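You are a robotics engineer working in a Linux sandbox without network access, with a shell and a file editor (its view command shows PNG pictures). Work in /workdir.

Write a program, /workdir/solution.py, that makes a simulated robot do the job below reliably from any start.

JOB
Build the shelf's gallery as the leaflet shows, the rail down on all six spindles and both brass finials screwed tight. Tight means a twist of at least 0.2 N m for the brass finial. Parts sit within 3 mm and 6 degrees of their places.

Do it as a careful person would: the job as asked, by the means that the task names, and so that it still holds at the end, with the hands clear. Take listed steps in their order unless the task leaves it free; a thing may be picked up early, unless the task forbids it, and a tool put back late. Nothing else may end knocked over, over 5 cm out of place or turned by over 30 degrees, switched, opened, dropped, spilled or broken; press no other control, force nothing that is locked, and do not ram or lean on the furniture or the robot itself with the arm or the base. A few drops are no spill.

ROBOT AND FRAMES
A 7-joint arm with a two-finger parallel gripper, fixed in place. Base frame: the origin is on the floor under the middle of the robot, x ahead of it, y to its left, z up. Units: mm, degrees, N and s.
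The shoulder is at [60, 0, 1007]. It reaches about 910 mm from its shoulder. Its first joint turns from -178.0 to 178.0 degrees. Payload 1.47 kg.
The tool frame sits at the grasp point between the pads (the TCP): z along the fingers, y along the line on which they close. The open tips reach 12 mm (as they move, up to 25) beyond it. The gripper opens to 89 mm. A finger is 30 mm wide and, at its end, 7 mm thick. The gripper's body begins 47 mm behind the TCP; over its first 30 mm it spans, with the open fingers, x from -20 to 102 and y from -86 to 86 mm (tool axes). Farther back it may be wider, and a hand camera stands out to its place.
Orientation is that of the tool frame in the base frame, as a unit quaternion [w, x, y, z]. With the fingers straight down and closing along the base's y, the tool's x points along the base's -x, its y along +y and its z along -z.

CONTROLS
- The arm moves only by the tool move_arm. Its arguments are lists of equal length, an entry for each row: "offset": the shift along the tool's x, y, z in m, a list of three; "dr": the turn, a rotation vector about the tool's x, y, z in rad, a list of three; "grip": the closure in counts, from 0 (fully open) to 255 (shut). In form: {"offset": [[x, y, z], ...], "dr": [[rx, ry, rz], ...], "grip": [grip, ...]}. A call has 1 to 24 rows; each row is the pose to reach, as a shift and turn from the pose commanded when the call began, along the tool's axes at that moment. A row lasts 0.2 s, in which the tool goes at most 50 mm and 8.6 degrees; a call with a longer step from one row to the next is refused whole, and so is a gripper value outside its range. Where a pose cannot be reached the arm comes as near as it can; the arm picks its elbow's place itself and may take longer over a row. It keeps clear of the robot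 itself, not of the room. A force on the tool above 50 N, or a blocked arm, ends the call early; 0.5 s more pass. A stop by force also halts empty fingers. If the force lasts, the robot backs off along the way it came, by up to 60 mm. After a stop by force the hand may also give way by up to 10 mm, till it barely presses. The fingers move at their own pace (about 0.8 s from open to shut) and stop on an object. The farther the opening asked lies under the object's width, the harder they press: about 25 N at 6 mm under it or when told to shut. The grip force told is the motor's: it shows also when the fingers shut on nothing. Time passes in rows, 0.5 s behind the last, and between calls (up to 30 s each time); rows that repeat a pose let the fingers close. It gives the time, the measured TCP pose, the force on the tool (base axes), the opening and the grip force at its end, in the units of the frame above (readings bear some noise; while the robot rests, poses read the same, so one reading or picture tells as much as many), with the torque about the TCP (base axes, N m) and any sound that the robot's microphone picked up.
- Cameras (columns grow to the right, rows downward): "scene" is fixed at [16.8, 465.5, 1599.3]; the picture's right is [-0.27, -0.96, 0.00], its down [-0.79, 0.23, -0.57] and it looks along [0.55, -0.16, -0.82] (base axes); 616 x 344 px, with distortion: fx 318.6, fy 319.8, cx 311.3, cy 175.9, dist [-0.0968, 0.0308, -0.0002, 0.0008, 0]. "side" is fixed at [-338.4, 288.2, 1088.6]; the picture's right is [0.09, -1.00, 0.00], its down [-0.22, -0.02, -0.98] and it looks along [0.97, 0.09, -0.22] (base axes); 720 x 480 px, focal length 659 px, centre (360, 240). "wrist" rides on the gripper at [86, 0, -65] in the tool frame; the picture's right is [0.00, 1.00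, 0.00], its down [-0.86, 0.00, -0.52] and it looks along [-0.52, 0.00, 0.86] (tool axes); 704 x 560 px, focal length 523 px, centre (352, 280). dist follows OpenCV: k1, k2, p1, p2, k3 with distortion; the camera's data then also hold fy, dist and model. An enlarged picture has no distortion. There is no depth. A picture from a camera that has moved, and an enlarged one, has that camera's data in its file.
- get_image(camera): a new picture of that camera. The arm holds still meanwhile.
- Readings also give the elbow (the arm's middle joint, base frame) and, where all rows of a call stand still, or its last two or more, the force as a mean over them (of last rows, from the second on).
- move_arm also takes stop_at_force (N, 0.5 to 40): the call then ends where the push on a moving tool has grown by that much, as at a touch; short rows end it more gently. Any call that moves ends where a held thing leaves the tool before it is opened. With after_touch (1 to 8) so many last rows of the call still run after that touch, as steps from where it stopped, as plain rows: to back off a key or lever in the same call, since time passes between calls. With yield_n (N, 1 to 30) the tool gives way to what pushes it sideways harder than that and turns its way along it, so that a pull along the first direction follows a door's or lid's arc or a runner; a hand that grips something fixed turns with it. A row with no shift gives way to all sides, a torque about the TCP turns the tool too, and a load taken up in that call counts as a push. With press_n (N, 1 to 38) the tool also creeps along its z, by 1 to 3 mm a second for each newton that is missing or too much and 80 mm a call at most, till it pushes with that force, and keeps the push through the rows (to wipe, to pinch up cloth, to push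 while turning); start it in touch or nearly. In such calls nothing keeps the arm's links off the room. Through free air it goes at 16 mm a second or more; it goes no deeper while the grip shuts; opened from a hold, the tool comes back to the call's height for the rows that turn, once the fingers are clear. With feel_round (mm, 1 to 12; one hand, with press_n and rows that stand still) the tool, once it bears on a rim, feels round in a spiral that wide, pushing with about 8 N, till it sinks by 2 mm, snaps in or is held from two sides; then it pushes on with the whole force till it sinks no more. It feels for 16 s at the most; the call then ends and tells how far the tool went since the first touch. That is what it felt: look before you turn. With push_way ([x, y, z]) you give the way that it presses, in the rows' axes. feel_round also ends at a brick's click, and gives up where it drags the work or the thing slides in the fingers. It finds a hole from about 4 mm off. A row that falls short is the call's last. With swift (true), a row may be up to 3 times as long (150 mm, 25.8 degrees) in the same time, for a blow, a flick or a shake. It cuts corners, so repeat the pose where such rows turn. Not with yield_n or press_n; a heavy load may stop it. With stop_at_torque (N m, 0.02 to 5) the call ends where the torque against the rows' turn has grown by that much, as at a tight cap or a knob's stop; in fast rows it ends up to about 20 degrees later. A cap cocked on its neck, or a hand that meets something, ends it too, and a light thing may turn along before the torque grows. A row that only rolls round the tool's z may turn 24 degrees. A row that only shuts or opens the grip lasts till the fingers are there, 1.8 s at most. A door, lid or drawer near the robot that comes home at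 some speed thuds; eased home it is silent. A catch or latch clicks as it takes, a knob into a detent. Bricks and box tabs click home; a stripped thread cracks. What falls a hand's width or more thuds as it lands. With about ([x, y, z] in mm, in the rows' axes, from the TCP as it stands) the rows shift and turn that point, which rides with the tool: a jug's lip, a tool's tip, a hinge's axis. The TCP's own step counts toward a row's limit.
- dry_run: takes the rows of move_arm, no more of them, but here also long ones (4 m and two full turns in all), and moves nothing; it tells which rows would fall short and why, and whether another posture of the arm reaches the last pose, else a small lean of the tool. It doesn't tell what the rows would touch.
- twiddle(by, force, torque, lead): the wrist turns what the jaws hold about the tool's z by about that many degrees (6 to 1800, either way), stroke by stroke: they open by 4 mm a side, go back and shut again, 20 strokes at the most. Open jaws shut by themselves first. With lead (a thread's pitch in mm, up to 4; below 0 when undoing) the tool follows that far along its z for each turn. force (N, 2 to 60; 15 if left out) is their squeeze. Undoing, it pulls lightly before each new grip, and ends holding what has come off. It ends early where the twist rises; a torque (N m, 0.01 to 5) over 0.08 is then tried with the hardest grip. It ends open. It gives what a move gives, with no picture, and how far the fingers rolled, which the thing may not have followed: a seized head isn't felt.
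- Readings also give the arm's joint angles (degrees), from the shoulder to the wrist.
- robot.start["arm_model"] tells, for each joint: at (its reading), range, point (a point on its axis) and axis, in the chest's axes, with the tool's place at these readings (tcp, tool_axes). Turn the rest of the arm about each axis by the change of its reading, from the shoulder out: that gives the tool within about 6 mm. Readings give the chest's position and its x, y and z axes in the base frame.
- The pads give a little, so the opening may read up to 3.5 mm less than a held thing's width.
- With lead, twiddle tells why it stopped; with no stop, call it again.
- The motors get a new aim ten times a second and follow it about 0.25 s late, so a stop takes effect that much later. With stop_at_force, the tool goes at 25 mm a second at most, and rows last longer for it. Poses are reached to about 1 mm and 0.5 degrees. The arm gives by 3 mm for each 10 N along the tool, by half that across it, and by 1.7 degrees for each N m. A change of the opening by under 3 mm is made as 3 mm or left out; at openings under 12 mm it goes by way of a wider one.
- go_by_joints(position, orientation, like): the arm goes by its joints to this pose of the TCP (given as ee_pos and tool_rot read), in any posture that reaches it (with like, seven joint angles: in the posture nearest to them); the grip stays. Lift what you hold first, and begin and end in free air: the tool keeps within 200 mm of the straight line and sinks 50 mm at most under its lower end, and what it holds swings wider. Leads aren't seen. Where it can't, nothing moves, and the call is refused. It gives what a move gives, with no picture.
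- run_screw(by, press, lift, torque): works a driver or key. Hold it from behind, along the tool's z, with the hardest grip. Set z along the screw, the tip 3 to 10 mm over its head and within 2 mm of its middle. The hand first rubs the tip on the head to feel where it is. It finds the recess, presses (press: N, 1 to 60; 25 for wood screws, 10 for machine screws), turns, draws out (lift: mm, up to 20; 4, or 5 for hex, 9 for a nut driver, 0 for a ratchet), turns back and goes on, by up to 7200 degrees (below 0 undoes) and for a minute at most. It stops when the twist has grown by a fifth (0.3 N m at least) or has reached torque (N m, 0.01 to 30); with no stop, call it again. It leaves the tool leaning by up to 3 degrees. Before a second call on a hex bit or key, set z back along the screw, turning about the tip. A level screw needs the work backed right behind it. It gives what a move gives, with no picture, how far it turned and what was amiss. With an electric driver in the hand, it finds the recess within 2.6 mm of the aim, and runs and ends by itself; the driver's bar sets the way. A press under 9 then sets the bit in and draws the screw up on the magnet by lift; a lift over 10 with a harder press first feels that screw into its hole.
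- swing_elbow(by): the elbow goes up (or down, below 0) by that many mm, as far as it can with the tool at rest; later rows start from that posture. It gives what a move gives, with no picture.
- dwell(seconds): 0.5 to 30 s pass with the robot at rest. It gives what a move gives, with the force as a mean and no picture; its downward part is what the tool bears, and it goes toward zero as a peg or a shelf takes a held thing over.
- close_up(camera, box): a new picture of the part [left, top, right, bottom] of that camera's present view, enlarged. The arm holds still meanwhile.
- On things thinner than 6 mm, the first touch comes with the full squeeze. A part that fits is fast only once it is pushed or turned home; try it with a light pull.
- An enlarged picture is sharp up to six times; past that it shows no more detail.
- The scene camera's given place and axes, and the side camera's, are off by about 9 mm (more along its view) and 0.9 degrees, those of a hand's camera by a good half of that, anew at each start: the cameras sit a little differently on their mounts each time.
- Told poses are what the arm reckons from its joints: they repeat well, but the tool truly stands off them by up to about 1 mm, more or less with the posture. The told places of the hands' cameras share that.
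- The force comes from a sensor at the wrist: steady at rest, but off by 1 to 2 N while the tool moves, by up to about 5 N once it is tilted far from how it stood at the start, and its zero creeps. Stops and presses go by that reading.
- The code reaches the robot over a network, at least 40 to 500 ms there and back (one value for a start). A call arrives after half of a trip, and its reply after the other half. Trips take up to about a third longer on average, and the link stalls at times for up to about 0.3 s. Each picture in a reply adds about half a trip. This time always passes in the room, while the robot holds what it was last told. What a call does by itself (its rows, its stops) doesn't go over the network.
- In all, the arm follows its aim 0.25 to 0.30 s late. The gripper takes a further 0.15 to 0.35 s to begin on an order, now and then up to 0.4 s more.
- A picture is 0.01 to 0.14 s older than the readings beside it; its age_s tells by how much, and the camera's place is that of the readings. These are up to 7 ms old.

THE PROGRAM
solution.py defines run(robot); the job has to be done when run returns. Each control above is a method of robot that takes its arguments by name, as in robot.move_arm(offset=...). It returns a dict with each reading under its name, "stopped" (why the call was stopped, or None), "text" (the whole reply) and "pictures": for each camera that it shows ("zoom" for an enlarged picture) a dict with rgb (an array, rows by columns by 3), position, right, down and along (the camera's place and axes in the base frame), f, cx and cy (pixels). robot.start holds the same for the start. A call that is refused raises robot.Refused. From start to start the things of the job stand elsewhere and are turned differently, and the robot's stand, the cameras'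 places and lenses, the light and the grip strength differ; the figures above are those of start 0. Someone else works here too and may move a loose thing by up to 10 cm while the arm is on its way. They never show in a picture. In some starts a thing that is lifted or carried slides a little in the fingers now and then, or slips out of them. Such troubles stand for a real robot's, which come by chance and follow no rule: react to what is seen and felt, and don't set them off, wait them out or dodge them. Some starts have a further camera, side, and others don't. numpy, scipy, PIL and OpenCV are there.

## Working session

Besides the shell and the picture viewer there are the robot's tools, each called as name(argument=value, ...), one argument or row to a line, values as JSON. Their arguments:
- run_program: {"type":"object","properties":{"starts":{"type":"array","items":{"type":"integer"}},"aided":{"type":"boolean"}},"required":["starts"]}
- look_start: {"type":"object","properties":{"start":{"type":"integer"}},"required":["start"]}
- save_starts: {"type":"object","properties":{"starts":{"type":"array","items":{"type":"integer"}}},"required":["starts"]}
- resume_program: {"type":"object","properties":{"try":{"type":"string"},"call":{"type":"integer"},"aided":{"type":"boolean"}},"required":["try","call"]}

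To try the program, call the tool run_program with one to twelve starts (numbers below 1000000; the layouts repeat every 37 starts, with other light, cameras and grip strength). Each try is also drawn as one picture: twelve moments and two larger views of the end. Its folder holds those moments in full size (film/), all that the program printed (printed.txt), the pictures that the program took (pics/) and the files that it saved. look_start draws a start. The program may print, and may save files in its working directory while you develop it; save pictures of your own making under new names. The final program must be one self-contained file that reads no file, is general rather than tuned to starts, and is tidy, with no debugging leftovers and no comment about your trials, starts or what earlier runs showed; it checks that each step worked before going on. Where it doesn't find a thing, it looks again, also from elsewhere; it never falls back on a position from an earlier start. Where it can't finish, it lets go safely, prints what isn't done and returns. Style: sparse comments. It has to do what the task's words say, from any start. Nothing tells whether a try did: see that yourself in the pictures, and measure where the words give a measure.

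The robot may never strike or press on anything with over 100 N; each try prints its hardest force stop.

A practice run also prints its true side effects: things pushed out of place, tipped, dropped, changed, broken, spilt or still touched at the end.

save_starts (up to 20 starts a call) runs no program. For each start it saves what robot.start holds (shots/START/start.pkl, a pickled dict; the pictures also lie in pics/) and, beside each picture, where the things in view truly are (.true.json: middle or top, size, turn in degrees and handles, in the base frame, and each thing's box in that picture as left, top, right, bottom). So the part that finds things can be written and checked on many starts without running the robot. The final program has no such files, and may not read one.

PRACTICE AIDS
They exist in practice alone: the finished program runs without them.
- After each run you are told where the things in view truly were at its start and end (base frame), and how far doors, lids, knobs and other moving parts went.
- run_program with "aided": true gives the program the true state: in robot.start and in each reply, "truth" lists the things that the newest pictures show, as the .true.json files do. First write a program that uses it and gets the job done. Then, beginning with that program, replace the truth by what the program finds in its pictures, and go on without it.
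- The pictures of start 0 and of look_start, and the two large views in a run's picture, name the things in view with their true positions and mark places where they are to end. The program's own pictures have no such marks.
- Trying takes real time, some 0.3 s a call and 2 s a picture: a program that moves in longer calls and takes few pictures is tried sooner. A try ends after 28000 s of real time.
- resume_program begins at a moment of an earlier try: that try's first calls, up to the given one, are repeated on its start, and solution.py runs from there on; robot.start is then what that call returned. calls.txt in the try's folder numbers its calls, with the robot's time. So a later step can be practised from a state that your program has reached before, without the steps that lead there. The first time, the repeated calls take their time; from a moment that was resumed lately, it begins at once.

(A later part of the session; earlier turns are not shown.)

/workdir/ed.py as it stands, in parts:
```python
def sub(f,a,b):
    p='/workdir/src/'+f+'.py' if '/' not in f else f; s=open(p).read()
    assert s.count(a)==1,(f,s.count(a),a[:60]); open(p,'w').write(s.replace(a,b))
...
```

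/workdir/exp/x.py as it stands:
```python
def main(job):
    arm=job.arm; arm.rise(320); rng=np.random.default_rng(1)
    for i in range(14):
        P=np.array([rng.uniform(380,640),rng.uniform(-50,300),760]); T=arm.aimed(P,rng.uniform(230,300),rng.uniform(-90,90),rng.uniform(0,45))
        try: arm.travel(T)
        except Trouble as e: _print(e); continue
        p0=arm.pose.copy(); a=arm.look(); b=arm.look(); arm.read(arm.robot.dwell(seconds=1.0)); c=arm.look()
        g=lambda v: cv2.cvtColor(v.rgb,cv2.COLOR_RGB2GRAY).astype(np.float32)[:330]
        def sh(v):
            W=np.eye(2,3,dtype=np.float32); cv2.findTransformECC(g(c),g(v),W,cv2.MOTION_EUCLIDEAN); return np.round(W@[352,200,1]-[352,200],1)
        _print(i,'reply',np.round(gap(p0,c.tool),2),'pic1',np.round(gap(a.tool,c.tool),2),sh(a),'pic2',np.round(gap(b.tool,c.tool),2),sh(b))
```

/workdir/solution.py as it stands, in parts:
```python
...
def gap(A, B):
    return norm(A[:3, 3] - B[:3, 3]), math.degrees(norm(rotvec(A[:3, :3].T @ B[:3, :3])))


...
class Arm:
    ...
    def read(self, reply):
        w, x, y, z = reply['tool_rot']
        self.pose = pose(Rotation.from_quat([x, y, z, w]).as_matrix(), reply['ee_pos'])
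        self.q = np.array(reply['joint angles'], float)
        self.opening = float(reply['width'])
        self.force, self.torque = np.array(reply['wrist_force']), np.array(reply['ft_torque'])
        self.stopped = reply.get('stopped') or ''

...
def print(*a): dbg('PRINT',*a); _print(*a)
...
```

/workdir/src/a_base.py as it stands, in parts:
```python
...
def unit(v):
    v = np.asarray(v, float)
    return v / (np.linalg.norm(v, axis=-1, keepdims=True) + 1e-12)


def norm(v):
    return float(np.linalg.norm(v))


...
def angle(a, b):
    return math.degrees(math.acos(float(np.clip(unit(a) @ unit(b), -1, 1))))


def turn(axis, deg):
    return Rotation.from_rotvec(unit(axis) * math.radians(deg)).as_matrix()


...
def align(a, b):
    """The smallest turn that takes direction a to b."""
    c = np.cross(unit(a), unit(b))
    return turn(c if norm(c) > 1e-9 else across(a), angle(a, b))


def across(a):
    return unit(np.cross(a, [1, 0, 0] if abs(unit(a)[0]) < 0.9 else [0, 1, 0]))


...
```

```bash
cd /workdir && W=220 ./lg 056_start193 | sed -n 300,400p
```

```text
hover fit share 0.97 d [ 0.54 -0.06 -0.33] r [-1.11  1.39  0.  ] [399]
#400 1  p [514.9 291.2 829.6] F [0.9 0.4 0.2] w 38.9 
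#401 17 {'sf': 4.0} p [515.4 290.9 774. ] F [0.7 0.3 0.2] w 38.9 
#402 2  p [515.5 290.9 774.1] F [0.8 0.  0.1] w 24.4 
#403 6  p [514.9 291.1 800.3] F [ 0.9  0.3 -0.9] w 24.4 
route [25, 84, 123, 123] turn 30
< measure_hold False share 0.82 d [ 1.56  0.17 -0.74] r 1.7 v406 
< track_shelf 0.57 share 0.55 d [5.25 0.29 0.1 ] r [0.   0.   0.11] [406] 
#407 1  p [615.6 294.4 897.3] F [ 0.8  0.5 -0.3] w 24.4 
#408 12 {'sf': 3} p [615.4 294.  873.9] F [ 0.7  0.2 -0.6] w 24.4 stopped in row 11: TOUCH
#409 10 {'press_n': 6, 'push_way': [0.03275786619417101, -0.0035745795723489938, 0.9994569248213167], 'yield_n': 1} p [615.3 294.1 871.9] F [-0.1 -0.6  6.4] w 24.4 
#410 20 {'sf': 2.5} p [615.2 294.  871.9] F [1.1 0.2 0.8] w 24.4 stopped in row 4: TOUCH
> screw 7
#411 twiddle  {'by': 1080, 'force': 15, 'torque': 0.3, 'lead': 1} p [613.3 291.8 870.5] F [ 1.   0.5 -0.1] w 37.5  mean force: [1.04, 0.17, -0.08] ft_torque: [-0.07, 0.16, 0.03] fingers rolled: 1070.0 strokes: 7
#412 twiddle  {'by': 1080, 'force': 15, 'torque': 0.3, 'lead': 1} p [612.8 291.  868.8] F [1.  0.3 0.1] w 37.5  mean force: [0.86, 0.23, -0.05] ft_torque: [-0.03, 0.16, 0.04] fingers rolled: 900.0 strokes: 6
#413 twiddle  {'by': 1080, 'force': 15, 'torque': 0.3, 'lead': 1} p [612.9 291.6 867.5] F [ 0.9  0.1 -0.5] w 37.5 it turns too hard, or the strokes slip, at about 0.20 N m mean force: [1.03, 0.27, -0.19] ft_torque: [
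#414 4  p [613.5 292.7 922.8] F [ 0.6  0.2 -0.4] w 37.5 
< track_shelf 0.80 share 0.80 d [ 4.58 -0.07  0.8 ] r [ 0.   0.  -0.1] [416, 418] 
standing finial -2.51 share 0.56 d [ 0.35 -0.29 -2.51] r [ 1.9   0.48 -0.  ] [416, 418]
! screw the finial is not tight
! cap_next the finial is not tight
PRINT looking again: the finial is not tight
> put_away
> survey
#430 dwell  {'seconds': 0.5} p [ 241.5  574.  1090.3] F [ 1.1  0.1 -0.3] w 37.5 
< track_shelf 0.70 share 0.70 d [ 5.36 -0.68 -0.24] r [ 0.    0.   -0.02] [420, 422, 424] 
standing finial -2.53 share 0.70 d [ 0.23  0.03 -2.53] r [ 1.64 -0.41  0.  ] [420, 422, 424]
standing finial -3.31 share 0.79 d [ 0.02  0.62 -3.31] r [-0.8   0.14 -0.  ] [420, 422, 424]
< audit None seated [0, 1, 2, 3, 4, 5, 6, 7] railed True capped {0, 7} 
< take_stock None table 739.7 rail None boards 3 leaflet True parts white spindle@[ 794.2 -121.8  784.5]/4 19s
> resume_screwing 7
< track_shelf 0.60 share 0.60 d [ 4.55  0.7  -0.15] r [0.   0.   0.04] [439, 441, 443] 
standing finial -2.22 share 0.79 d [ 0.23 -0.25 -2.22] r [-1.15 -0.3   0.  ] [439, 441, 443]
standing finial -2.38 share 0.60 d [ 0.49  0.17 -2.38] r [-0.4  0.8  0. ] [439, 441, 443]
< audit None seated [0, 1, 2, 3, 4, 5, 6, 7] railed True capped {0, 7} 
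standing finial -2.38 share 0.60 d [ 0.49  0.17 -2.38] r [-0.4  0.8  0. ] [439, 441, 443]
#446 2  p [424.9 521.1 999.2] F [ 1.2  0.6 -0.1] w 37.5 
#449 1  p [612.3 291.3 921.3] F [1.3 0.3 0. ] w 37.5 
#450 16 {'sf': 4.0} p [612.8 291.5 865.2] F [ 1.   0.4 -0.1] w 37.5 
> screw 7
#451 twiddle  {'by': 1080, 'force': 15, 'torque': 0.3, 'lead': 1} p [611.7 290.6 866.9] F [1.2 0.3 0. ] w 37.5 it turns too hard, or the strokes slip, at about 0.21 N m mean force: [1.14, 0.23, 0.52] ft_torque: [-0.0
#452 4  p [611.7 290.5 921.5] F [ 1.1  0.2 -0.1] w 37.5 
< track_shelf 0.93 share 0.93 d [4.65 0.11 0.38] r [0.   0.   0.06] [454, 456] 
standing finial -2.56 share 0.68 d [ 0.42  0.23 -2.56] r [0.38 0.7  0.  ] [454, 456]
! screw the finial is not tight
! resume_screwing the finial is not tight
PRINT looking again: the finial is not tight
> put_away
> survey
< track_shelf 0.75 share 0.75 d [ 5.03 -0.24 -0.18] r [0.   0.   0.05] [458, 460, 462] 
standing finial -2.87 share 0.76 d [ 0.24  0.18 -2.87] r [-3.2  0.8 -0. ] [458, 460, 462]
standing finial -2.54 share 0.79 d [ 0.16  0.26 -2.54] r [-0.56 -0.28  0.  ] [458, 460, 462]
< audit None seated [0, 1, 2, 3, 4, 5, 6, 7] railed True capped {0, 7} 
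< take_stock None table 739.7 rail None boards 3 leaflet True parts white spindle@[ 794.2 -121.8  784.5]/4 white spindle@[ 774.2 -139.7  790.5]/7 17s
> resume_screwing 7
< track_shelf 0.62 share 0.63 d [ 5.03  0.25 -0.13] r [0.   0.   0.01] [476, 478, 480] 
standing finial -2.40 share 0.72 d [ 0.14 -0.08 -2.4 ] r [-0.64 -0.43 -0.  ] [476, 478, 480]
standing finial -2.61 share 0.65 d [ 0.05  0.27 -2.61] r [-0.2   0.09  0.  ] [476, 478, 480]
< audit None seated [0, 1, 2, 3, 4, 5, 6, 7] railed True capped {0, 7} 
standing finial -2.61 share 0.65 d [ 0.05  0.27 -2.61] r [-0.2   0.09  0.  ] [476, 478, 480]
#483 2  p [422.8 522.9 999.6] F [1.2 0.7 0.1] w 37.5 
#486 1  p [612.  290.8 920.4] F [ 1.4  0.3 -0.1] w 37.5 
#487 16 {'sf': 4.0} p [612.1 291.  865.6] F [1.5 0.3 0.1] w 37.5 
> screw 7
#488 twiddle  {'by': 1080, 'force': 15, 'torque': 0.3, 'lead': 1} p [611.4 291.1 865.9] F [ 1.4  0.3 -0.3] w 37.5 the twist at the wrist rose to the torque asked for mean force: [1.21, 0.31, -0.02] ft_torque: [-0.02,
#489 4  p [611.4 291.3 920.8] F [ 1.4  0.4 -0.2] w 37.5 
< track_shelf 0.74 share 0.74 d [4.42 0.48 0.18] r [0.   0.   0.03] [491, 493] 
standing finial -2.90 share 0.84 d [ 0.12  0.09 -2.9 ] r [ 0.37  0.55 -0.  ] [491, 493]
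> put_away
PRINT the gallery is built
END calls 494 pics 136 real 1887 cpu 149
```

```bash
cd /workdir && cat src/i_job.py
```

```text
class Hand:
    """Takes, carries and sets down things; a kind of None stands for the rail."""

    def __init__(self, planner):
        self.planner, self.scene, self.arm, self.space = planner, planner.scene, planner.arm, planner.space
        self.kind = self.hold = None
        self.width = self.girth = Arm.FULL

    def carrying(self, kind, hold):
        self.kind, self.hold = kind, hold
        self.arm.load = None if hold is None else apply(hold, kind.points if kind else box_edges(RAIL, 15))

    def hover(self, grasp):
        self.arm.open_to(grasp.opening)
        self.arm.travel(shifted(grasp.tool, HOVER * way_up(grasp.tool)))
        return self.arm.look()

    def reach_down(self, tool):
        arm, up = self.arm, way_up(tool)
        arm.go(shifted(tool, ((arm.aim[:3, 3] - tool[:3, 3]) @ up) * up))
        if arm.touch(tool):
            if (arm.aim[:3, 3] - tool[:3, 3]) @ up > 2.5:
                raise Trouble('the fingers met something')
            arm.go(shifted(arm.aim, up))

    def close_on(self, tool, grasp, kind):
        """Comes down to a thing, shuts the fingers, checks that it is between them and lifts it."""
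        arm = self.arm
        self.width, self.girth = grasp.width, min(grasp.width, 2 * kind.radius if kind else 24)
        self.planner.failed.append(tool)
        self.reach_down(tool)
        arm.open_to(grasp.shut)
        if not self.girth - 6 < arm.opening < self.width + 2:
            arm.open_to(max(grasp.opening, arm.opening + 7))
            raise Trouble('the fingers did not close on it')
        self.carrying(kind, inv(arm.pose) @ tool @ grasp.hold)
        start = arm.aim
        arm.follow([shifted(start, d * UP) for d in (3, 6, 9, 13, 19, 26) + (() if kind else (38, HOVER))])
        arm.open_to(0)
        self.check_hold()
        self.planner.failed.pop()

    def take(self, part, grasp):
        view = self.hover(grasp)
        shift = np.zeros(3)
        points = apply(part.pose, part.kind.points[::3])
        if np.mean(view.sees(points) & ~self.space.hidden(view.eye, points, [part])) > 0.5:
            seen, share = fit_part([view], part, (2.5, 1.2, 0.6), (1, 1, 1, 2, 2), self.space)
            shift = seen.centre - part.centre
            if share < 0.4 or norm(shift) > 3.5:
                raise Trouble('the %s has moved' % part.kind.name)
        self.close_on(shifted(grasp.tool, shift), grasp, part.kind)
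        self.scene.parts.remove(part)
        self.scene.furnish()

    def take_rail(self, grasp):
        scene = self.scene
        seen, share = fit(lambda x: nudged(scene.rail, x), (0.01, 1, 0.3, 0.3, 0.1, 0.3), [self.hover(grasp)],
                          lambda view, T: visible(view, T, rail_contour(view, T), self.space, ['rail']), (2.5, 1.2, 0.6))
        if share < 0.4 or gap(seen, scene.rail)[0] > 3.5:
            raise Trouble('the rail has moved')
        self.close_on(seen @ inv(scene.rail) @ grasp.tool, grasp, None)
        scene.rail = None
        scene.furnish()

    def holds(self):
        return self.hold is not None and self.arm.opening > self.girth - 8

    def check_hold(self):
        if not self.holds():
            raise Trouble('it slipped out of the fingers')

    def let_go(self, rise=HOVER):
        arm = self.arm
        arm.open_to(max(self.width, arm.opening - 7) + 7)
        self.carrying(None, None)
        arm.line(shifted(arm.aim, rise * way_up(arm.aim)), 15)

    def measure_hold(self, view):
        """Finds how the thing sits in the fingers; returns whether it has slid."""
        self.check_hold()
        hold, share = fit_held(view, self.kind, self.hold) if self.kind else fit_held_rail(view, self.hold)
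        if share < (0.4 if self.kind else 0.3):
            raise Trouble('it does not show in the fingers')
        slide, twist = gap(self.hold, hold)
        self.carrying(self.kind, hold)
        return slide > 4 or twist > 6

    def carry(self, targets, rise):
        """Brings what is held over the best of the targets, and returns that one."""
        _, target = self.planner.setting(self.hold, targets, self.width, (), rise, self.kind is not None)
        if target is None:
            raise Trouble('no way to set it down')
        hover = shifted(target @ inv(self.hold), rise * UP)
        if self.kind is None and self.space.load_clearance(apply(hover, self.arm.load)) < 14:
            hover = shifted(hover, max(0, self.scene.shelf[2, 3] + ROD.head + 15 - target[2, 3] - rise) * UP)
        self.planner.failed.append(hover)
        self.arm.travel(hover)
        self.check_hold()
        self.planner.failed.pop()
        return target

    def line_up(self, place, rise):
        """Holds the thing over its place on the shelf, and returns the tool's pose that puts it there."""
        arm, scene = self.arm, self.scene
        for _ in range(4):
            targets = [(0, place)] if self.kind else self.planner.either_end([(0, place)], arm.aim @ self.hold)
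            target = self.carry(targets, rise)
            view, before = arm.look(), scene.shelf
            astray = self.measure_hold(view)
            if not scene.track_shelf([view]):
                hover = arm.aim
                if not scene.track_shelf(scene.close_views(place[None, :3, 3], 260, list(self.space.solids))):
                    raise Trouble('the shelf is not where it was')
                arm.travel(hover)
            place, target = (scene.shelf @ inv(before) @ T for T in (place, target))
            if not astray:
                return target @ inv(self.hold)
        raise Trouble('it keeps sliding in the fingers')

    def height_over(self, tool):
        return self.arm.pose[2, 3] - tool[2, 3]

    def move_to_height(self, tool, height, force, gently=9):
        """Goes straight up or down to that height over a pose; returns whether it met something."""
        met = self.arm.touch(shifted(self.arm.aim, (tool[2, 3] + height - self.arm.aim[2, 3]) * UP), force, gently)
        self.check_hold()
        return met

    def land(self, targets, measure=True):
        """Lowers what is held onto the best of the targets, till it touches."""
        arm = self.arm
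        target = self.carry(targets, 30)
        if measure and self.measure_hold(arm.look()):
            target = self.carry(targets, 30)
        tool = target @ inv(self.hold)
        arm.go(shifted(tool, 28 * UP))
        self.move_to_height(tool, -8, 2.5, 13)
        return self.height_over(tool)

    def set_down(self, targets, measure=True):
        self.land(targets, measure)
        part = Part(self.kind, self.arm.pose @ self.hold)
        self.let_go()
        self.scene.parts.append(part)
        self.scene.furnish()
        return part

    def lay_rail(self, targets):
        """Sets the rail down; if it leans, the upper fingertip tips it over from just under its ridge."""
        arm = self.arm
        self.land(targets)
        if angle(arm.aim[:3, 2], -UP) > 20:
            ridge = apply(arm.aim @ self.hold, RAIL[:4] * [0, 1, 1])[:, 2].max()
            arm.open_to(arm.opening + 3.2)
            self.carrying(None, None)
            tip = apply(arm.aim, box([0], (-arm.opening / 2, arm.opening / 2), [tip_reach(arm.opening)]))[:, 2].max()
            back = way_up(arm.aim)
            arm.line(shifted(arm.aim, max(0, ridge - 2.8 - tip) / back[2] * back), 3)
            arm.line(shifted(arm.aim, 11 * unit(flat(back))), 1.5, stop_at_force=6)
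        self.let_go()

    def put_away(self):
        """Sets down whatever is held, just as it is held, and takes the hand clear."""
        arm = self.arm
        if self.holds():
            arm.line(shifted(arm.aim, max(1, self.space.table + 110 - arm.lowest(arm.aim)) * UP), 5, stop_at_force=4)
            if 'force' not in arm.stopped:
                T = arm.aim @ self.hold
                foot = (arm.load @ arm.aim[2, :3]).min() + arm.aim[2, 3] - T[2, 3]
                try:
                    spots = [(cost, pose(T[:3, :3], P - foot * UP)) for cost, P in self.planner.spots(T[:3, 3])]
                    self.land(spots if self.kind else self.planner.beds(T), False)
                except Trouble:
                    if self.holds():
                        arm.line(shifted(arm.aim, (self.space.table - 5 - arm.lowest(arm.aim)) * UP), 3, stop_at_force=2.5)
        if arm.counts == arm.counts_for(0):
            arm.open_to(max(self.width, arm.opening) + 7)
        self.carrying(None, None)
        if arm.lowest(arm.aim) < self.space.table + 130:
            arm.line(shifted(arm.aim, HOVER * way_up(arm.aim)), 5, stop_at_force=8)


class Job:
    """The steps of the leaflet, each checked, and tried again after a fresh look if it fails."""
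    TIGHT, PATIENCE = 0.3, 20

    def __init__(self, robot):
        self.space = Space(740)
        self.arm = Arm(robot, self.space)
        self.scene = Scene(self.arm)
        self.planner = Planner(self.scene)
        self.hand = Hand(self.planner)
        self.rail_ready = False
        self.tight, self.tried = set(), []

    def tries(self, part):
        return sum(norm(part.centre - P) < 20 for P in self.tried)

    def choose(self, kinds):
        """The loose part to do next; last come those that gave trouble, and those at the table's edge, which may be marks on the floor."""
        parts = [part for part in self.scene.parts if part.kind in kinds]
        if not parts:
            raise Trouble('a %s is missing' % kinds[0].name)
        part = min(parts, key=lambda p: (self.tries(p), p.kind is POST,
                                         norm(p.centre - self.arm.pose[:3, 3]) - 20 * min(within(self.scene.top, p.centre), 50)))
        self.tried.append(part.centre)
        return part

    def nearest(self, slots, part):
        return min(slots, key=lambda k: norm(self.scene.slot(k)[:3, 3] - part.centre))

    def restage(self, part, step):
        """Sets a part down where it is easier to take: on its foot if that can be done, or else lying."""
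        kind = part.kind
        spots = self.planner.spots(part.centre, [part], on_shelf=self.scene.railed or kind is not FINIAL)
        cost, grasp, targets = math.inf, None, []
        if not kind.pegged:
            targets = [(cost + abs(tilt) / 2, resting(kind, tilt, P)) for cost, P in spots for tilt in (0, 10, -10)]
            cost, grasp = self.planner.grasp(part, targets, SLIGHT_PITCHES)
        if cost > 125 + 40 * step:
            lying = [(cost, resting(kind, tilt, P)) for cost, P in spots[:2] for tilt in (76, -76, 104, -104) + (90, -90) * kind.reversible]
            _, other = self.planner.grasp(part, lying, PITCHES, skews=(0, 30, -30, 50, -50, 90))
            if other:
                grasp, targets = other, lying
        if grasp is None:
            raise Trouble('no way to take the %s' % kind.name)
        self.hand.take(part, grasp)
        return self.hand.set_down(targets, grasp.width == 2 * kind.radius)

    def perched(self):
        """A part that lies on the brink of a board, so that a jolt would send it toward the table's edge."""
        for part in self.scene.parts:
            brinks = [(corners.max(0) - np.abs(apply(inv(T), part.centre)))[:2].min() for corners, T in self.scene.boards]
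            lying = abs(part.axis[2]) < 0.5 and part.centre[2] > self.space.table + 15
            if lying and any(abs(d) < 9 for d in brinks) and within(self.scene.top, part.centre) < 170 and not self.tries(part):
                return part

    def fetch(self, part, place, rise, pitches, pads=PADS):
        """Takes a part in a grasp that can bring it to its place."""
        for step in range(5):
            part = self.scene.inspect(part)
            _, grasp = self.planner.grasp(part, [(0, place)], pitches, rise, pads=pads)
            if grasp:
                return self.hand.take(part, grasp)
            part = self.restage(part, step)
        raise Trouble('the %s cannot be taken the right way' % part.kind.name)

    def seat_next(self):
        """Puts a spindle in its hole or a post on its rod."""
        arm, scene, hand = self.arm, self.scene, self.hand
        free = [k for k in range(len(ROW)) if k not in scene.seated]
        part = self.choose([ROW[k] for k in free])
        k = self.nearest([k for k in free if ROW[k] is part.kind], part)
        entry = ROD.head if part.kind is POST else PEGS[-1][0] - part.kind.head
        self.fetch(part, scene.place_of(k), entry + 25, SLIGHT_PITCHES)
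        for attempt in range(4):
            tool = hand.line_up(scene.place_of(k), entry + 22)
            arm.go(shifted(tool, (entry + 20) * UP))
            if hand.move_to_height(tool, entry - 5, 3) or attempt:
                arm.press(**({'feel_round': 4} if attempt else {}))
            if hand.height_over(tool) < entry - 4:
                hand.move_to_height(tool, -6, 5)
            if hand.height_over(tool) < 2:
                break
            hand.move_to_height(tool, entry + 22, 15, 2)
        else:
            raise Trouble('the %s does not go in' % part.kind.name)
        hand.let_go(75)
        scene.seated.add(k)
        scene.furnish()
        if not scene.is_seated([arm.look()], k):
            views = scene.close_views(apply(scene.place_of(k), part.kind.points[::15]), 220, [('seated', k)])
            scene.track_shelf(views)
            if not scene.is_seated(views, k):
                raise Trouble('the %s does not stand in its place' % part.kind.name)

    def handle_rail(self):
        """Gets the rail to lie ready and, once the row stands, puts it on."""
        scene, planner = self.scene, self.planner
        if len(scene.seated) == len(ROW):
            scene.check_gallery()
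            if len(scene.seated) < len(ROW) or scene.railed:
                return scene.survey()
        scene.inspect_rail()
        _, grasp = planner.rail_grasp(planner.either_end([(0, scene.rail_place())], scene.rail))
        self.rail_ready = grasp is not None
        if grasp is None:
            beds = planner.beds(scene.rail)
            _, grasp = planner.rail_grasp(beds, rough=True)
            if grasp is None:
                self.rail_ready = True
                raise Trouble('no way to take the rail')
            self.hand.take_rail(grasp)
            self.hand.lay_rail(beds)
            scene.survey()
        elif len(scene.seated) == len(ROW):
            self.hand.take_rail(grasp)
            self.mount_rail()

    def mount_rail(self):
        """Lowers the rail over the rods, which it hides; each miss tells which end is off and narrows the search."""
        arm, scene, hand = self.arm, self.scene, self.hand
        entry = ROD.head - RAIL_LEVEL
        place, search = hand.line_up(scene.rail_place(), entry + 15) @ hand.hold, RodSearch()
        for _ in range(14):
            tool = slid(place, search.guess()) @ inv(hand.hold)
            arm.go(shifted(tool, (entry + 12) * UP))
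            torque = arm.torque
            blocked = hand.move_to_height(tool, entry - 5, 4)
            rail = inv(place) @ arm.pose @ hand.hold
            if not blocked and abs((arm.torque - torque) @ place[:3, 1]) <= 0.12:
                hand.move_to_height(tool, -3, 8, 14)
            if hand.height_over(tool) < 2:
                break
            tipping = (arm.torque - torque) @ place[:3, 1]
            search.learn(rail, [blocked or tipping > 0.12, blocked or tipping < -0.12])
            hand.move_to_height(tool, entry + 15, 15, 2)
            if hand.measure_hold(arm.look()):
                place = hand.line_up(scene.rail_place(), entry + 15) @ hand.hold
        else:
            raise Trouble('the rail does not go down')
        hand.let_go()
        scene.railed = True
        scene.furnish()
        scene.check_gallery()
        if not scene.railed:
            raise Trouble('the rail is not down')

    def cap_next(self):
        """Sets a finial on a rod so that its thread catches, and screws it down."""
        arm, scene, hand = self.arm, self.scene, self.hand
        part = self.choose([FINIAL])
        k = self.nearest({0, 7} - scene.capped, part)
        entry = ROD.head - RAIL_LEVEL - np.ptp(RAIL[:, 2])
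        self.fetch(part, scene.finial_place(k), HOVER, [0], PADS[:2])
        for attempt in range(5):
            tool = hand.line_up(scene.finial_place(k), entry + 22)
            arm.go(shifted(tool, (entry + 20) * UP))
            hand.move_to_height(tool, 2, 3, 12)
            arm.press(**({'feel_round': 3} if attempt % 2 else {}))
            if hand.move_to_height(tool, entry + 22, 2.5, 30) and hand.height_over(tool) < entry:
                break
        else:
            raise Trouble('the finial does not catch its thread')
        hand.carrying(None, None)
        scene.capped.add(k)
        scene.furnish()
        self.screw(k)

    def resume_screwing(self, k):
        scene, hand, width = self.scene, self.hand, 2 * FINIAL.radius
        views = scene.check_gallery()
        if k in scene.capped:
            hold, place = holding(FINIAL, 0), shifted(scene.finial_place(k), scene.finial_height(views, k) * UP)
            _, target = self.planner.setting(hold, [(0, place)], width + 7, [('finial', k)])
            if target is None:
                raise Trouble('no way to reach the finial')
            hand.hover(Grasp(target @ inv(hold), width + 14, hold, width))
            hand.width = width
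            hand.reach_down(target @ inv(hold))
            self.screw(k)

    def screw(self, k):
        arm, scene = self.arm, self.scene
        for _ in range(6):
            arm.twiddle(1080, force=15, torque=self.TIGHT, lead=1)
            if arm.stopped:
                break
        slipped = re.search(r'at about ([\d.]+) N m', arm.stopped)
        twist = float(slipped[1]) if slipped else self.TIGHT * ('torque asked' in arm.stopped)
        scene.dragged(k, arm.pose[:3, 3])
        self.hand.let_go()
        views = scene.close_views(apply(scene.finial_place(k), FINIAL.points[::15]), 200, [('finial', k), ('rod', k)])
        scene.track_shelf(views)
        height = scene.finial_height(views, k)
        if twist < 0.23 or height is None or height > 1.5:
            raise Trouble('the finial is not tight')
        self.tight.add(k)

    def undone(self):
        scene = self.scene
        return ([ROW[k].name + ' %d is not in its place' % (k + 1) for k in range(len(ROW)) if k not in scene.seated]
                + ['the rail is not down'] * (not scene.railed)
                + ['finial %d is not tight' % (i + 1) for i, k in enumerate((0, 7)) if k not in self.tight & scene.capped])

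    def step(self):
        scene = self.scene
        if not scene.railed and (not self.rail_ready or len(scene.seated) == len(ROW)):
            self.handle_rail()
        elif part := self.perched():
            self.tried.append(part.centre)
            self.restage(scene.inspect(part), 0)
        elif not scene.railed:
            self.seat_next()
        elif scene.capped - self.tight:
            self.resume_screwing(min(scene.capped - self.tight))
        else:
            self.cap_next()

    def run(self):
        scene, troubles, stale = self.scene, 0, False
        for _ in range(80):
            try:
                if stale:
                    self.hand.put_away()
                if scene.top is None:
                    scene.begin()
                elif stale:
                    scene.survey()
                if (stale or not scene.seated) and scene.lacks():
                    scene.survey(wide=True)
                stale = False
                self.tight &= scene.capped
                if not self.undone():
                    break
                self.step()
            except (Trouble, self.arm.robot.Refused) as trouble:
                print('looking again:', trouble)
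                troubles, stale = troubles + 1, True
                if troubles > self.PATIENCE:
                    break
        try:
            self.hand.put_away()
            self.arm.rise(250)
        except (Trouble, self.arm.robot.Refused) as trouble:
            print('could not draw back:', trouble)
        print('not done: ' + '; '.join(self.undone()) if self.undone() else 'the gallery is built')


def run(robot):
    Job(robot).run()
```

```bash
cd /workdir && grep -h "twiddle" runs/05[0-6]_*/log.txt | grep -oE "(it turns too hard[^,]*,[^,]*, at about [0-9.]+|the twist at the wrist rose to the torque asked for|[a-z ]+ N m)" | sort | uniq -c | sort -rn | head -20
```

```text
    110 the twist at the wrist rose to the torque asked for
     10 it turns too hard, or the strokes slip, at about 0.28
      8 it turns too hard, or the strokes slip, at about 0.25
      4 it turns too hard, or the strokes slip, at about 0.29
      2 it turns too hard, or the strokes slip, at about 0.27
      2 it turns too hard, or the strokes slip, at about 0.26
      2 it turns too hard, or the strokes slip, at about 0.21
      2 it turns too hard, or the strokes slip, at about 0.20
```

```bash
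cd /workdir && cat build.sh && ./build.sh && python3 - <<'E'
import ast,re,collections
src=open('solution.py').read()
t=ast.parse(src)
defs=collections.Counter();uses=collections.Counter()
for n in ast.walk(t):
    if isinstance(n,(ast.FunctionDef,ast.ClassDef)): defs[n.name]+=1
    elif isinstance(n,ast.Name):
        (defs if isinstance(n.ctx,ast.Store) else uses)[n.id]+=1
    elif isinstance(n,ast.Attribute):
        (defs if isinstance(n.ctx,ast.Store) else uses)[n.attr]+=1
    elif isinstance(n,(ast.Import,ast.ImportFrom)):
        for a in n.names: defs[(a.asname or a.name).split('.')[0]]+=1
print('unused:',[d for d in defs if not uses[d]])
for f in ast.walk(t):
    if isinstance(f,ast.FunctionDef):
        names={n.id for n in ast.walk(f) if isinstance(n,ast.Name) and isinstance(n.ctx,ast.Load)}
        un=[a.arg for a in f.args.args if a.arg not in names and a.arg!='self']
        st={n.id for n in ast.walk(f) if isinstance(n,ast.Name) and isinstance(n.ctx,ast.Store)}-names-{'_'}
        if un or st: print(f.name,un,st)
print(len(src.splitlines()), max(map(len,src.splitlines())))
print([l for l in src.splitlines() if '#' in l])
print([l.strip() for l in src.splitlines() if re.search(r'print\(|open\(|truth|pickle',l)])
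E
```

```text
#!/bin/bash
# ./build.sh            -> final solution.py ; ./build.sh dev [exp/x.py] -> with logging
cd /workdir; cat src/[a-y]_*.py > solution.py
[ "$1" = dev ] && cat exp/dev.py $2 >> solution.py
python3 -m py_compile solution.py && wc -l solution.py
2218 solution.py
unused: ['align', '__init__', '_', 'z4']
postures [] {'z4'}
route [] {'twist'}
2218 148
['# Weights on log R, G, B that rise from the surroundings into a thing of that colour.', '    # The lens blurs in linear light, so that is where the edge is halfway.', "# The shelf's frame lies on its top, in the middle of the row, with y toward its free side.", "# The leaflet's frame lies on the table, in the middle of its front edge; the sheet leans back.", '            # A long thing may tilt in the fingers.', '        # The lowest way that is clear; a degree of lift at the shoulder raises its middle by about 15 mm.', "        # A camera that sits well to one side has that side's finger in front of the rail's edge.", '        # In shade a colour fades, but a clear outline makes up for that.', "# Where a part's middle lies on the pads (across them, and back from the tips), and the cost of that.", '                    # A lying part is easiest to stand up with its head toward the robot.', "        # With its head toward the camera, a part's lean in the fingers is hard to measure.", '                    # Taken end to end, the fingers stay wide and their tips reach less far.', "            # From upside down, the lower finger needs room: between the bars, or beyond the shelf's edge."]
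["print('looking again:', trouble)", "print('could not draw back:', trouble)", "print('not done: ' + '; '.join(self.undone()) if self.undone() else 'the gallery is built')"]
```

```bash
cd /workdir && cat src/a_base.py src/d_space.py src/c_kinds.py
```

```text
import math
import re
from contextlib import suppress
from functools import lru_cache

import cv2
import numpy as np
from scipy.ndimage import gaussian_filter
from scipy.optimize import least_squares
from scipy.spatial.distance import cdist
from scipy.spatial.transform import Rotation

UP = np.array([0.0, 0.0, 1.0])


def unit(v):
    v = np.asarray(v, float)
    return v / (np.linalg.norm(v, axis=-1, keepdims=True) + 1e-12)


def norm(v):
    return float(np.linalg.norm(v))


def flat(v):
    return np.array([v[0], v[1], 0.0])


def heading(deg):
    return np.array([math.cos(math.radians(deg)), math.sin(math.radians(deg)), 0.0])


def bearing(v):
    return math.degrees(math.atan2(v[1], v[0]))


def angle(a, b):
    return math.degrees(math.acos(float(np.clip(unit(a) @ unit(b), -1, 1))))


def turn(axis, deg):
    return Rotation.from_rotvec(unit(axis) * math.radians(deg)).as_matrix()


def rotvec(R):
    return Rotation.from_matrix(R).as_rotvec()


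def from_rotvec(v):
    return Rotation.from_rotvec(v).as_matrix()


def align(a, b):
    """The smallest turn that takes direction a to b."""
    c = np.cross(unit(a), unit(b))
    return turn(c if norm(c) > 1e-9 else across(a), angle(a, b))


def across(a):
    return unit(np.cross(a, [1, 0, 0] if abs(unit(a)[0]) < 0.9 else [0, 1, 0]))


def pose(R, p):
    T = np.eye(4)
    T[:3, :3], T[:3, 3] = R, p
    return T


def inv(T):
    return pose(T[:3, :3].T, -T[:3, :3].T @ T[:3, 3])


def apply(T, p):
    return np.asarray(p, float) @ T[:3, :3].T + T[:3, 3]


def shifted(T, v):
    return pose(T[:3, :3], T[:3, 3] + v)


def turned(T, R, about):
    return pose(R @ T[:3, :3], about + R @ (T[:3, 3] - about))


def frame(z, y):
    z = unit(z)
    y = unit(y - (y @ z) * z)
    return np.column_stack([np.cross(y, z), y, z])


def blend(A, B, t):
    return pose(A[:3, :3] @ from_rotvec(t * rotvec(A[:3, :3].T @ B[:3, :3])), A[:3, 3] + t * (B[:3, 3] - A[:3, 3]))


def gap(A, B):
    return norm(A[:3, 3] - B[:3, 3]), math.degrees(norm(rotvec(A[:3, :3].T @ B[:3, :3])))


class Kinematics:
    """Closed-form kinematics of the arm; the last joint's angle spans its redundancy."""
    LINKS = [(0, 0, 0), (0, -90, 0), (0, 90, 293), (52.5, 90, 0), (77.5, 90, 342.5), (0, 90, 0), (76, -90, 247)]

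    def __init__(self, start):
        model = start['arm_model']
        self.shoulder = np.array(start['chest position']) + model['point'][0]
        self.low, self.high = np.array(model['range'], float).T

    def frames(self, q):
        q = np.radians(np.atleast_2d(q) * [1, 1, 1, -1, 1, 1, 1] + [0, 0, 0, 180, 0, 0, 0])
        T = np.tile(pose(np.eye(3), self.shoulder), (len(q), 1, 1))
        out = []
        for i, (a, alpha, d) in enumerate(self.LINKS):
            c, s = np.cos(q[:, i]), np.sin(q[:, i])
            ca, sa = math.cos(math.radians(alpha)), math.sin(math.radians(alpha))
            M = np.zeros((len(q), 4, 4))
            M[:, 0, 0], M[:, 0, 1], M[:, 0, 3] = c, -s, a
            M[:, 1, 0], M[:, 1, 1], M[:, 1, 2], M[:, 1, 3] = s * ca, c * ca, -sa, -sa * d
            M[:, 2, 0], M[:, 2, 1], M[:, 2, 2], M[:, 2, 3] = s * sa, c * sa, ca, ca * d
            M[:, 3, 3] = 1
            T = T @ M
            out.append(T)
        return np.stack(out, 1)

    def postures(self, T, q7=None):
        q7 = np.radians(np.arange(-170, 171, 5.0) if q7 is None else q7)
        R, z7 = T[:3, :3], T[:3, 2]
        x6 = np.outer(np.cos(q7), R[:, 0]) - np.outer(np.sin(q7), R[:, 1])
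        z6 = np.cross(x6, z7)
        W = T[:3, 3] - 247 * z7 - 76 * x6 - self.shoulder
        L = np.linalg.norm(W, axis=1)
        l1, l2 = math.hypot(293, 52.5), math.hypot(342.5, 77.5)
        b1, b2 = math.atan2(52.5, 293), math.atan2(77.5, 342.5)
        ok = (L < l1 + l2 - 0.5) & (L > 200)
        q7, x6, z6, W, L = q7[ok], x6[ok], z6[ok], W[ok], L[ok]
        w = W / L[:, None]
        at_wrist = np.arccos((L * L + l2 * l2 - l1 * l1) / (2 * L * l2))
        at_shoulder = np.arccos((L * L + l1 * l1 - l2 * l2) / (2 * L * l1))
        q4 = math.pi - at_wrist - at_shoulder - b1 - b2
        e1 = unit(z6 - np.sum(z6 * w, 1)[:, None] * w)
        e2 = np.cross(w, e1)
        g = at_wrist + b2
        c = np.sum(z6 * w, 1) / np.tan(g) / (np.sum(z6 * e1, 1) + 1e-12)
        out = []
        for sign in (1, -1):
            n = c[:, None] * e1 + sign * np.sqrt(np.clip(1 - c * c, 0, 1))[:, None] * e2
            z5 = np.cos(g)[:, None] * w - np.sin(g)[:, None] * n
            h = (at_shoulder + b1)[:, None]
            z3, x3 = np.cos(h) * w + np.sin(h) * n, np.sin(h) * w - np.cos(h) * n
            z4 = np.cross(x3, z3)
            x4 = np.cos(q4)[:, None] * x3 + np.sin(q4)[:, None] * z3
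            x5 = np.cross(z5, z6)
            q5 = np.arctan2(np.sum(np.cross(x4, x5) * z5, 1), np.sum(x4 * x5, 1))
            q6 = np.arctan2(np.sum(np.cross(x5, x6) * z6, 1), np.sum(x5 * x6, 1))
            for flip in (1, -1):
                q2 = flip * np.arccos(np.clip(z3[:, 2], -1, 1))
                q1 = np.arctan2(flip * z3[:, 1], flip * z3[:, 0])
                z2 = np.column_stack([-np.sin(q1), np.cos(q1), 0 * q1])
                x2 = np.cross(z2, z3)
                q3 = np.arctan2(np.sum(np.cross(x2, x3) * z3, 1), np.sum(x2 * x3, 1))
                out.append(np.degrees(np.column_stack([q1, q2, q3, math.pi - q4, q5, q6, q7]))[np.abs(c) <= 1])
        q = np.vstack(out)
        return q[np.all((q > self.low + 3) & (q < self.high - 3), 1)]


def hand_boxes(opening):
    """The hand as boxes in tool axes, one side of its mirror plane: lows and highs."""
    y, z = opening / 2, tip_reach(opening)
    boxes = np.array([
        (-15.2, y, z - 42, 15.2, y + 7, z), (-8.5, y, z - 42, 8.5, y + 14, z - 7),
        (-16, y, z - 72, 16, y + 21, z - 38), (-13, y, z - 90, 13, y + 37, z - 51), (-10, y, z - 100, 10, y + 54, z - 62),
        (-29, -55, -80, 29, 55, -45), (-36, -56, -115, 36, 56, -80), (-44, -54, -190, 44, 54, -115),
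        (-64, -22, -133, -30, 22, -82), (70, -25, -111, 119, 25, -59), (30, -13, -145, 92, 13, -88)])
    return boxes[:, :3], boxes[:, 3:]


@lru_cache(64)
def hand_corners(opening):
    low, high = hand_boxes(opening)
    corners = np.concatenate([np.where(k, high, low) for k in box((0, 1), (0, 1), (0, 1))])
    return np.vstack([corners, corners * [1, -1, 1]])


def box_distance(points, low, high):
    d = np.maximum(low - points, points - high)
    return np.linalg.norm(np.maximum(d, 0), axis=-1) + np.minimum(d.max(-1), 0)


def box_edges(corners, step):
    low, high = corners.min(0), corners.max(0)
    spans = [np.linspace(a, b, int((b - a) / step) + 2) for a, b in zip(low, high)]
    return np.vstack([box(*[spans[k] if k == axis else (low[k], high[k]) for k in range(3)]) for axis in range(3)])


class Solid:
    """An obstacle: a box, given by its corners, or else points on its outside."""

    def __init__(self, T, points):
        self.bounds = (points.min(0), points.max(0)) if len(points) == 8 else None
        self.points = apply(T, box_edges(points, 5) if self.bounds else points)
        self.back = inv(T)
        self.middle = (self.points.min(0) + self.points.max(0)) / 2
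        self.radius = np.linalg.norm(self.points - self.middle, axis=1).max()

    def distance(self, points):
        if self.bounds:
            return box_distance(apply(self.back, points), *self.bounds)
        return cdist(points, self.points).min(1)


class Space:
    """The table's height and the things on it, for keeping the arm clear."""

    def __init__(self, table):
        self.table = table
        self.solids = {}

    def near(self, P, reach, skip=()):
        return [s for name, s in self.solids.items() if name not in skip and norm(s.middle - P) < s.radius + reach]

    def hand_clearance(self, T, opening, skip=(), load=None):
        low, high = hand_boxes(opening)
        corners = apply(T, hand_corners(opening))
        least = corners[:, 2].min() - self.table
        solids = self.near(apply(T, [0, 0, -60]), 190, skip)
        if solids and least > -1:
            points = apply(inv(T), np.vstack([s.points for s in solids]))
            points[:, 1] = np.abs(points[:, 1])
            points = points[np.all((points > low.min(0) - 30) & (points < high.max(0) + 30), 1)]
            least = min([least, box_distance(points[:, None], low, high).min(initial=30)]
                        + [s.distance(corners).min() for s in solids if s.bounds])
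        if load is not None:
            # A long thing may tilt in the fingers.
            least = min(least, self.load_clearance(apply(T, load), skip, 0.12 * np.abs(load[:, 0])))
        return least

    def load_clearance(self, points, skip=(), slack=0):
        middle = points.mean(0)
        solids = self.near(middle, np.linalg.norm(points - middle, axis=1).max() + 50, skip)
        return min((d - slack).min() for d in [points[:, 2] - self.table] + [s.distance(points) for s in solids])

    def arm_clearance(self, frames):
        elbow, wrist, flange = frames[3, :3, 3], frames[5, :3, 3], apply(frames[6], [0, 0, -200])
        bend = wrist - 180 * frames[4, :3, 2]
        points = np.vstack([np.linspace(elbow, bend, 3), np.linspace(bend, wrist, 4), np.linspace(wrist, flange, 3)])
        boxes = [s for s in self.near(wrist, 400) if s.bounds]
        return min([points[:, 2].min() - self.table - 45] + [s.distance(points).min() for s in boxes]) - 62

    def hidden(self, eye, points, skip=()):
        """Which of the points lie behind another thing, seen from eye."""
        out = np.zeros(len(points), bool)
        rays = unit(points - eye)
        far = np.linalg.norm(points - eye, axis=1)
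        for s in self.near(points.mean(0), 200, skip):
            if not s.bounds:
                along = rays @ (s.points - eye).T
                off = np.sum((s.points - eye) ** 2, 1) - along ** 2
                out |= np.any((off < 9) & (along < far[:, None] - 3), 1)
            else:
                o, d = apply(s.back, eye), rays @ s.back[:3, :3].T + 1e-9
                a, b = (s.bounds[0] - o) / d, (s.bounds[1] - o) / d
                enter, leave = np.minimum(a, b).max(1), np.maximum(a, b).min(1)
                out |= (leave - enter > 2) & (enter < far - 4)
        return out


class Kind:
    """A turned part: its colour, its painted profile as (z, radius), and the tilts in which it lies at rest."""

    def __init__(self, name, tint, profile, tilts, pegs=()):
        self.name, self.tint, self.profile, self.tilts = name, tint, profile, tilts
        self.pieces, self.rough = lathe(profile), lathe(profile, 16)
        self.foot, self.head = profile[0][0], profile[-1][0]
        self.radius = max(r for _, r in profile)
        self.pegged = bool(pegs)
        self.reversible = profile[0][1] == profile[-1][1]
        whole = [(-z, r) for z, r in pegs[::-1]] + list(profile) + list(pegs)
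        self.whole = np.array(whole).T
        heights = np.union1d(self.whole[0], np.arange(whole[0][0], whole[-1][0], 4.0))
        self.points = np.vstack([ring(np.interp(z, *self.whole), z, 14) for z in heights])
        slopes = np.degrees(np.arctan2(*np.diff(profile, axis=0).T[::-1]))
        bends = np.abs(np.diff(np.concatenate([[90], slopes, [-90]])))
        self.rings = np.vstack([ring(r, z, int(4 * r)) for (z, r), bend in zip(profile, bends) if bend > 38])

    def resting_height(self, tilt):
        return -min(z * math.cos(math.radians(tilt)) - r * math.sin(math.radians(tilt)) for z, r in self.profile)

    def contour(self, view, T):
        return [(*outline(view, T, self.pieces, max(1.0, 2.5 / view.scale(T[:3, 3]))), self.tint)]

    def creases(self, view, T):
        """The sharp rings, which show in any light."""
        rays = unit(apply(inv(T), view.eye) - self.rings)
        probes = self.rings[:, None] + rays[:, None] * np.geomspace(0.6, 40, 16)[:, None]
        buried = np.linalg.norm(probes[..., :2], axis=2) < np.interp(probes[..., 2], *self.whole, 0, 0) - 0.05
        points = self.rings[~buried.any(1) & view.inside(view.project(apply(T, self.rings)), 4)]
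        along = view.project(apply(T, points + 0.01 * np.cross(UP, points))) - view.project(apply(T, points))
        return [(points, unit(along)[:, ::-1] * [1, -1], None)]


SPINDLE = mirrored([(5.1, 7.95), (14.6, 4.65), (18.05, 6.55), (21.7, 4.3), (23.5, 7.5), (28.5, 7.5)])
PEGS = [(28.6, 3), (34, 3), (36.5, 1.5)]
WHITE = Kind('white spindle', 'white', SPINDLE, (90,), PEGS)
GREEN = Kind('green spindle', 'green', SPINDLE, (90,), PEGS)
POST = Kind('post', 'green', mirrored([(5.4, 11.5), (9.55, 8.6), (13.5, 10.55), (17.5, 8.55), (20.55, 12), (28.5, 12)]), (90,))
FINIAL = Kind('finial', 'brass', [(-18.65, 9), (-16.7, 9), (-13.7, 5.9), (-8.4, 7.8), (-4.85, 12.4), (4.7, 12.3), (12.35, 1.9)], (76, 92, 143))

# The shelf's frame lies on its top, in the middle of the row, with y toward its free side.
ROW = [POST, WHITE, GREEN, WHITE, WHITE, GREEN, WHITE, POST]
SLOTS = box((np.arange(8) - 3.5) * 52, [0], [0])
SHELF_HEIGHT, BOARD_HEIGHT, HOLE_RADIUS, RAIL_LEVEL = 22, 9, 3.3, 57
SHELF = box((-210, 210), (-25, 95), (-SHELF_HEIGHT, 0))
ROD = Kind('rod', 'brass', [(0, 3), (78.9, 3), (80, 1.9)], ())
RAIL = box((-200, 200), (-11, 11), (-6.5, 6.5))
SPINDLE_BOARD = box((-75, 75), (-100, 100), (-BOARD_HEIGHT, 0))
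HOLDERS = np.array([[-35, -55, 10], [35, -55, 10], [-35, 5, 10]])
HOLDER = box((-15, 15), (-15, 15), (-10, 0))
RAIL_BOARD = box((-150, 150), (-35, 35), (-BOARD_HEIGHT, 0))
BARS = [box((x - 3, x + 3), (-25, 25), (0, 8)) for x in (-105, 105)]
# The leaflet's frame lies on the table, in the middle of its front edge; the sheet leans back.
LEAFLET = box((-210, 210), (0, 193), (0, 3))
SHEET = box((-213, 213), (-6, 3), (0, 300))
SHEET_LEAN = pose(turn([1, 0, 0], -28), [0, 0, 0])
```

```bash
cd /workdir && grep -n "across(" src/*.py; grep -n "twist" src/e_arm.py; grep -ln "align(" exp/*.py
```

```text
src/a_base.py:56:    return turn(c if norm(c) > 1e-9 else across(a), angle(a, b))
src/a_base.py:59:def across(a):
src/h_plan.py:113:            level = frame(axis, across(axis) if standing else np.cross(UP, axis))
46:        miss, twist = gap(self.pose, poses[-1])
47:        short = max(gap(self.aim, poses[-1])) > 0.01 and (miss > 2.5 + 0.35 * norm(self.force) or twist > 2 + 2 * norm(self.torque))
57:            self.stopped = self.stopped or 'fell short' * (miss > 6 or twist > 4)
69:        distance, twist = gap(self.aim, T)
70:        n = max(1, math.ceil(distance / step), math.ceil(twist / 7))
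78:        distance, twist = gap(self.aim, T)
81:                               np.linspace(gently, 0, max(math.ceil(gently / 1.5), math.ceil(twist / 7)) + 1)[1:]])
151:        distance, twist = gap(*self.model.frames(np.array([a, b]))[:, -1])
152:        n = int(distance / 15 + twist / (3 if self.load is not None else 7) + np.abs(a - b).max() / 10) + 2
162:        distance, twist = gap(*ends)
```

```bash
cd /workdir && sed -n 158,170p src/e_arm.py && PYTHONPATH=. python3 - <<'E'
from ed import *
sub('a_base','''def align(a, b):
    """The smallest turn that takes direction a to b."""
    c = np.cross(unit(a), unit(b))
    return turn(c if norm(c) > 1e-9 else across(a), angle(a, b))


''','')
sub('a_base','''            z4 = np.cross(x3, z3)
''','')
E
```

```text
        return True

    def route(self, goal):
        ends = self.model.frames(np.array([self.q, goal]))[:, -1]
        distance, twist = gap(*ends)
        if distance < 70 and np.abs(goal - self.q).max() < 50 and self.room(self.q, goal, 12, goal):
            return [goal]
        heights = (115, 150, 200, 290) if self.load is None else (28, 40, 55, 70, 85, 100, 120, 150, 200, 290)
        stages = {}
        # The lowest way that is clear; a degree of lift at the shoulder raises its middle by about 15 mm.
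        for height, lift in sorted(box(heights, (0, 3, 7, 15, 30), [0])[:, :2].tolist(), key=lambda o: o[0] + 16 * o[1]):
            if height not in stages:
                a, b = (self.raised(q, self.space.table + height) for q in (self.q, goal))
```

```bash
cd /workdir && PYTHONPATH=. python3 - <<'E'
from ed import *
sub('e_arm','''        distance, twist = gap(*ends)
        if distance < 70 and''','''        if gap(*ends)[0] < 70 and''')
E
sed -n 159,185p src/e_arm.py; ./build.sh && cp solution.py exp/final_v1.py
```

```text
    def route(self, goal):
        ends = self.model.frames(np.array([self.q, goal]))[:, -1]
        if gap(*ends)[0] < 70 and np.abs(goal - self.q).max() < 50 and self.room(self.q, goal, 12, goal):
            return [goal]
        heights = (115, 150, 200, 290) if self.load is None else (28, 40, 55, 70, 85, 100, 120, 150, 200, 290)
        stages = {}
        # The lowest way that is clear; a degree of lift at the shoulder raises its middle by about 15 mm.
        for height, lift in sorted(box(heights, (0, 3, 7, 15, 30), [0])[:, :2].tolist(), key=lambda o: o[0] + 16 * o[1]):
            if height not in stages:
                a, b = (self.raised(q, self.space.table + height) for q in (self.q, goal))
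                stages[height] = [a, b] if self.room(self.q, a, 3, goal) and self.room(b, goal, 3, goal) else []
            way = stages[height]
            if way and lift:
                way = [way[0], np.mean(way, 0) - [0, lift, 0, 0, 0, lift, 0], way[1]]
            if way and all(self.room(a, b, 12, goal) for a, b in zip(way, way[1:])):
                return way + [goal]
        raise Trouble('no clear way for the arm')

    def by_joints(self, q, T=None):
        """Goes straight in joint angles to a posture; returns False if the robot declines."""
        T = self.model.frames(q)[0, -1] if T is None else T
        x, y, z, w = Rotation.from_matrix(T[:3, :3]).as_quat()
        try:
            self.read(self.robot.go_by_joints(position=T[:3, 3].tolist(), orientation=[w, x, y, z], like=q.tolist()))
        except self.robot.Refused:
            return False
2210 solution.py
```

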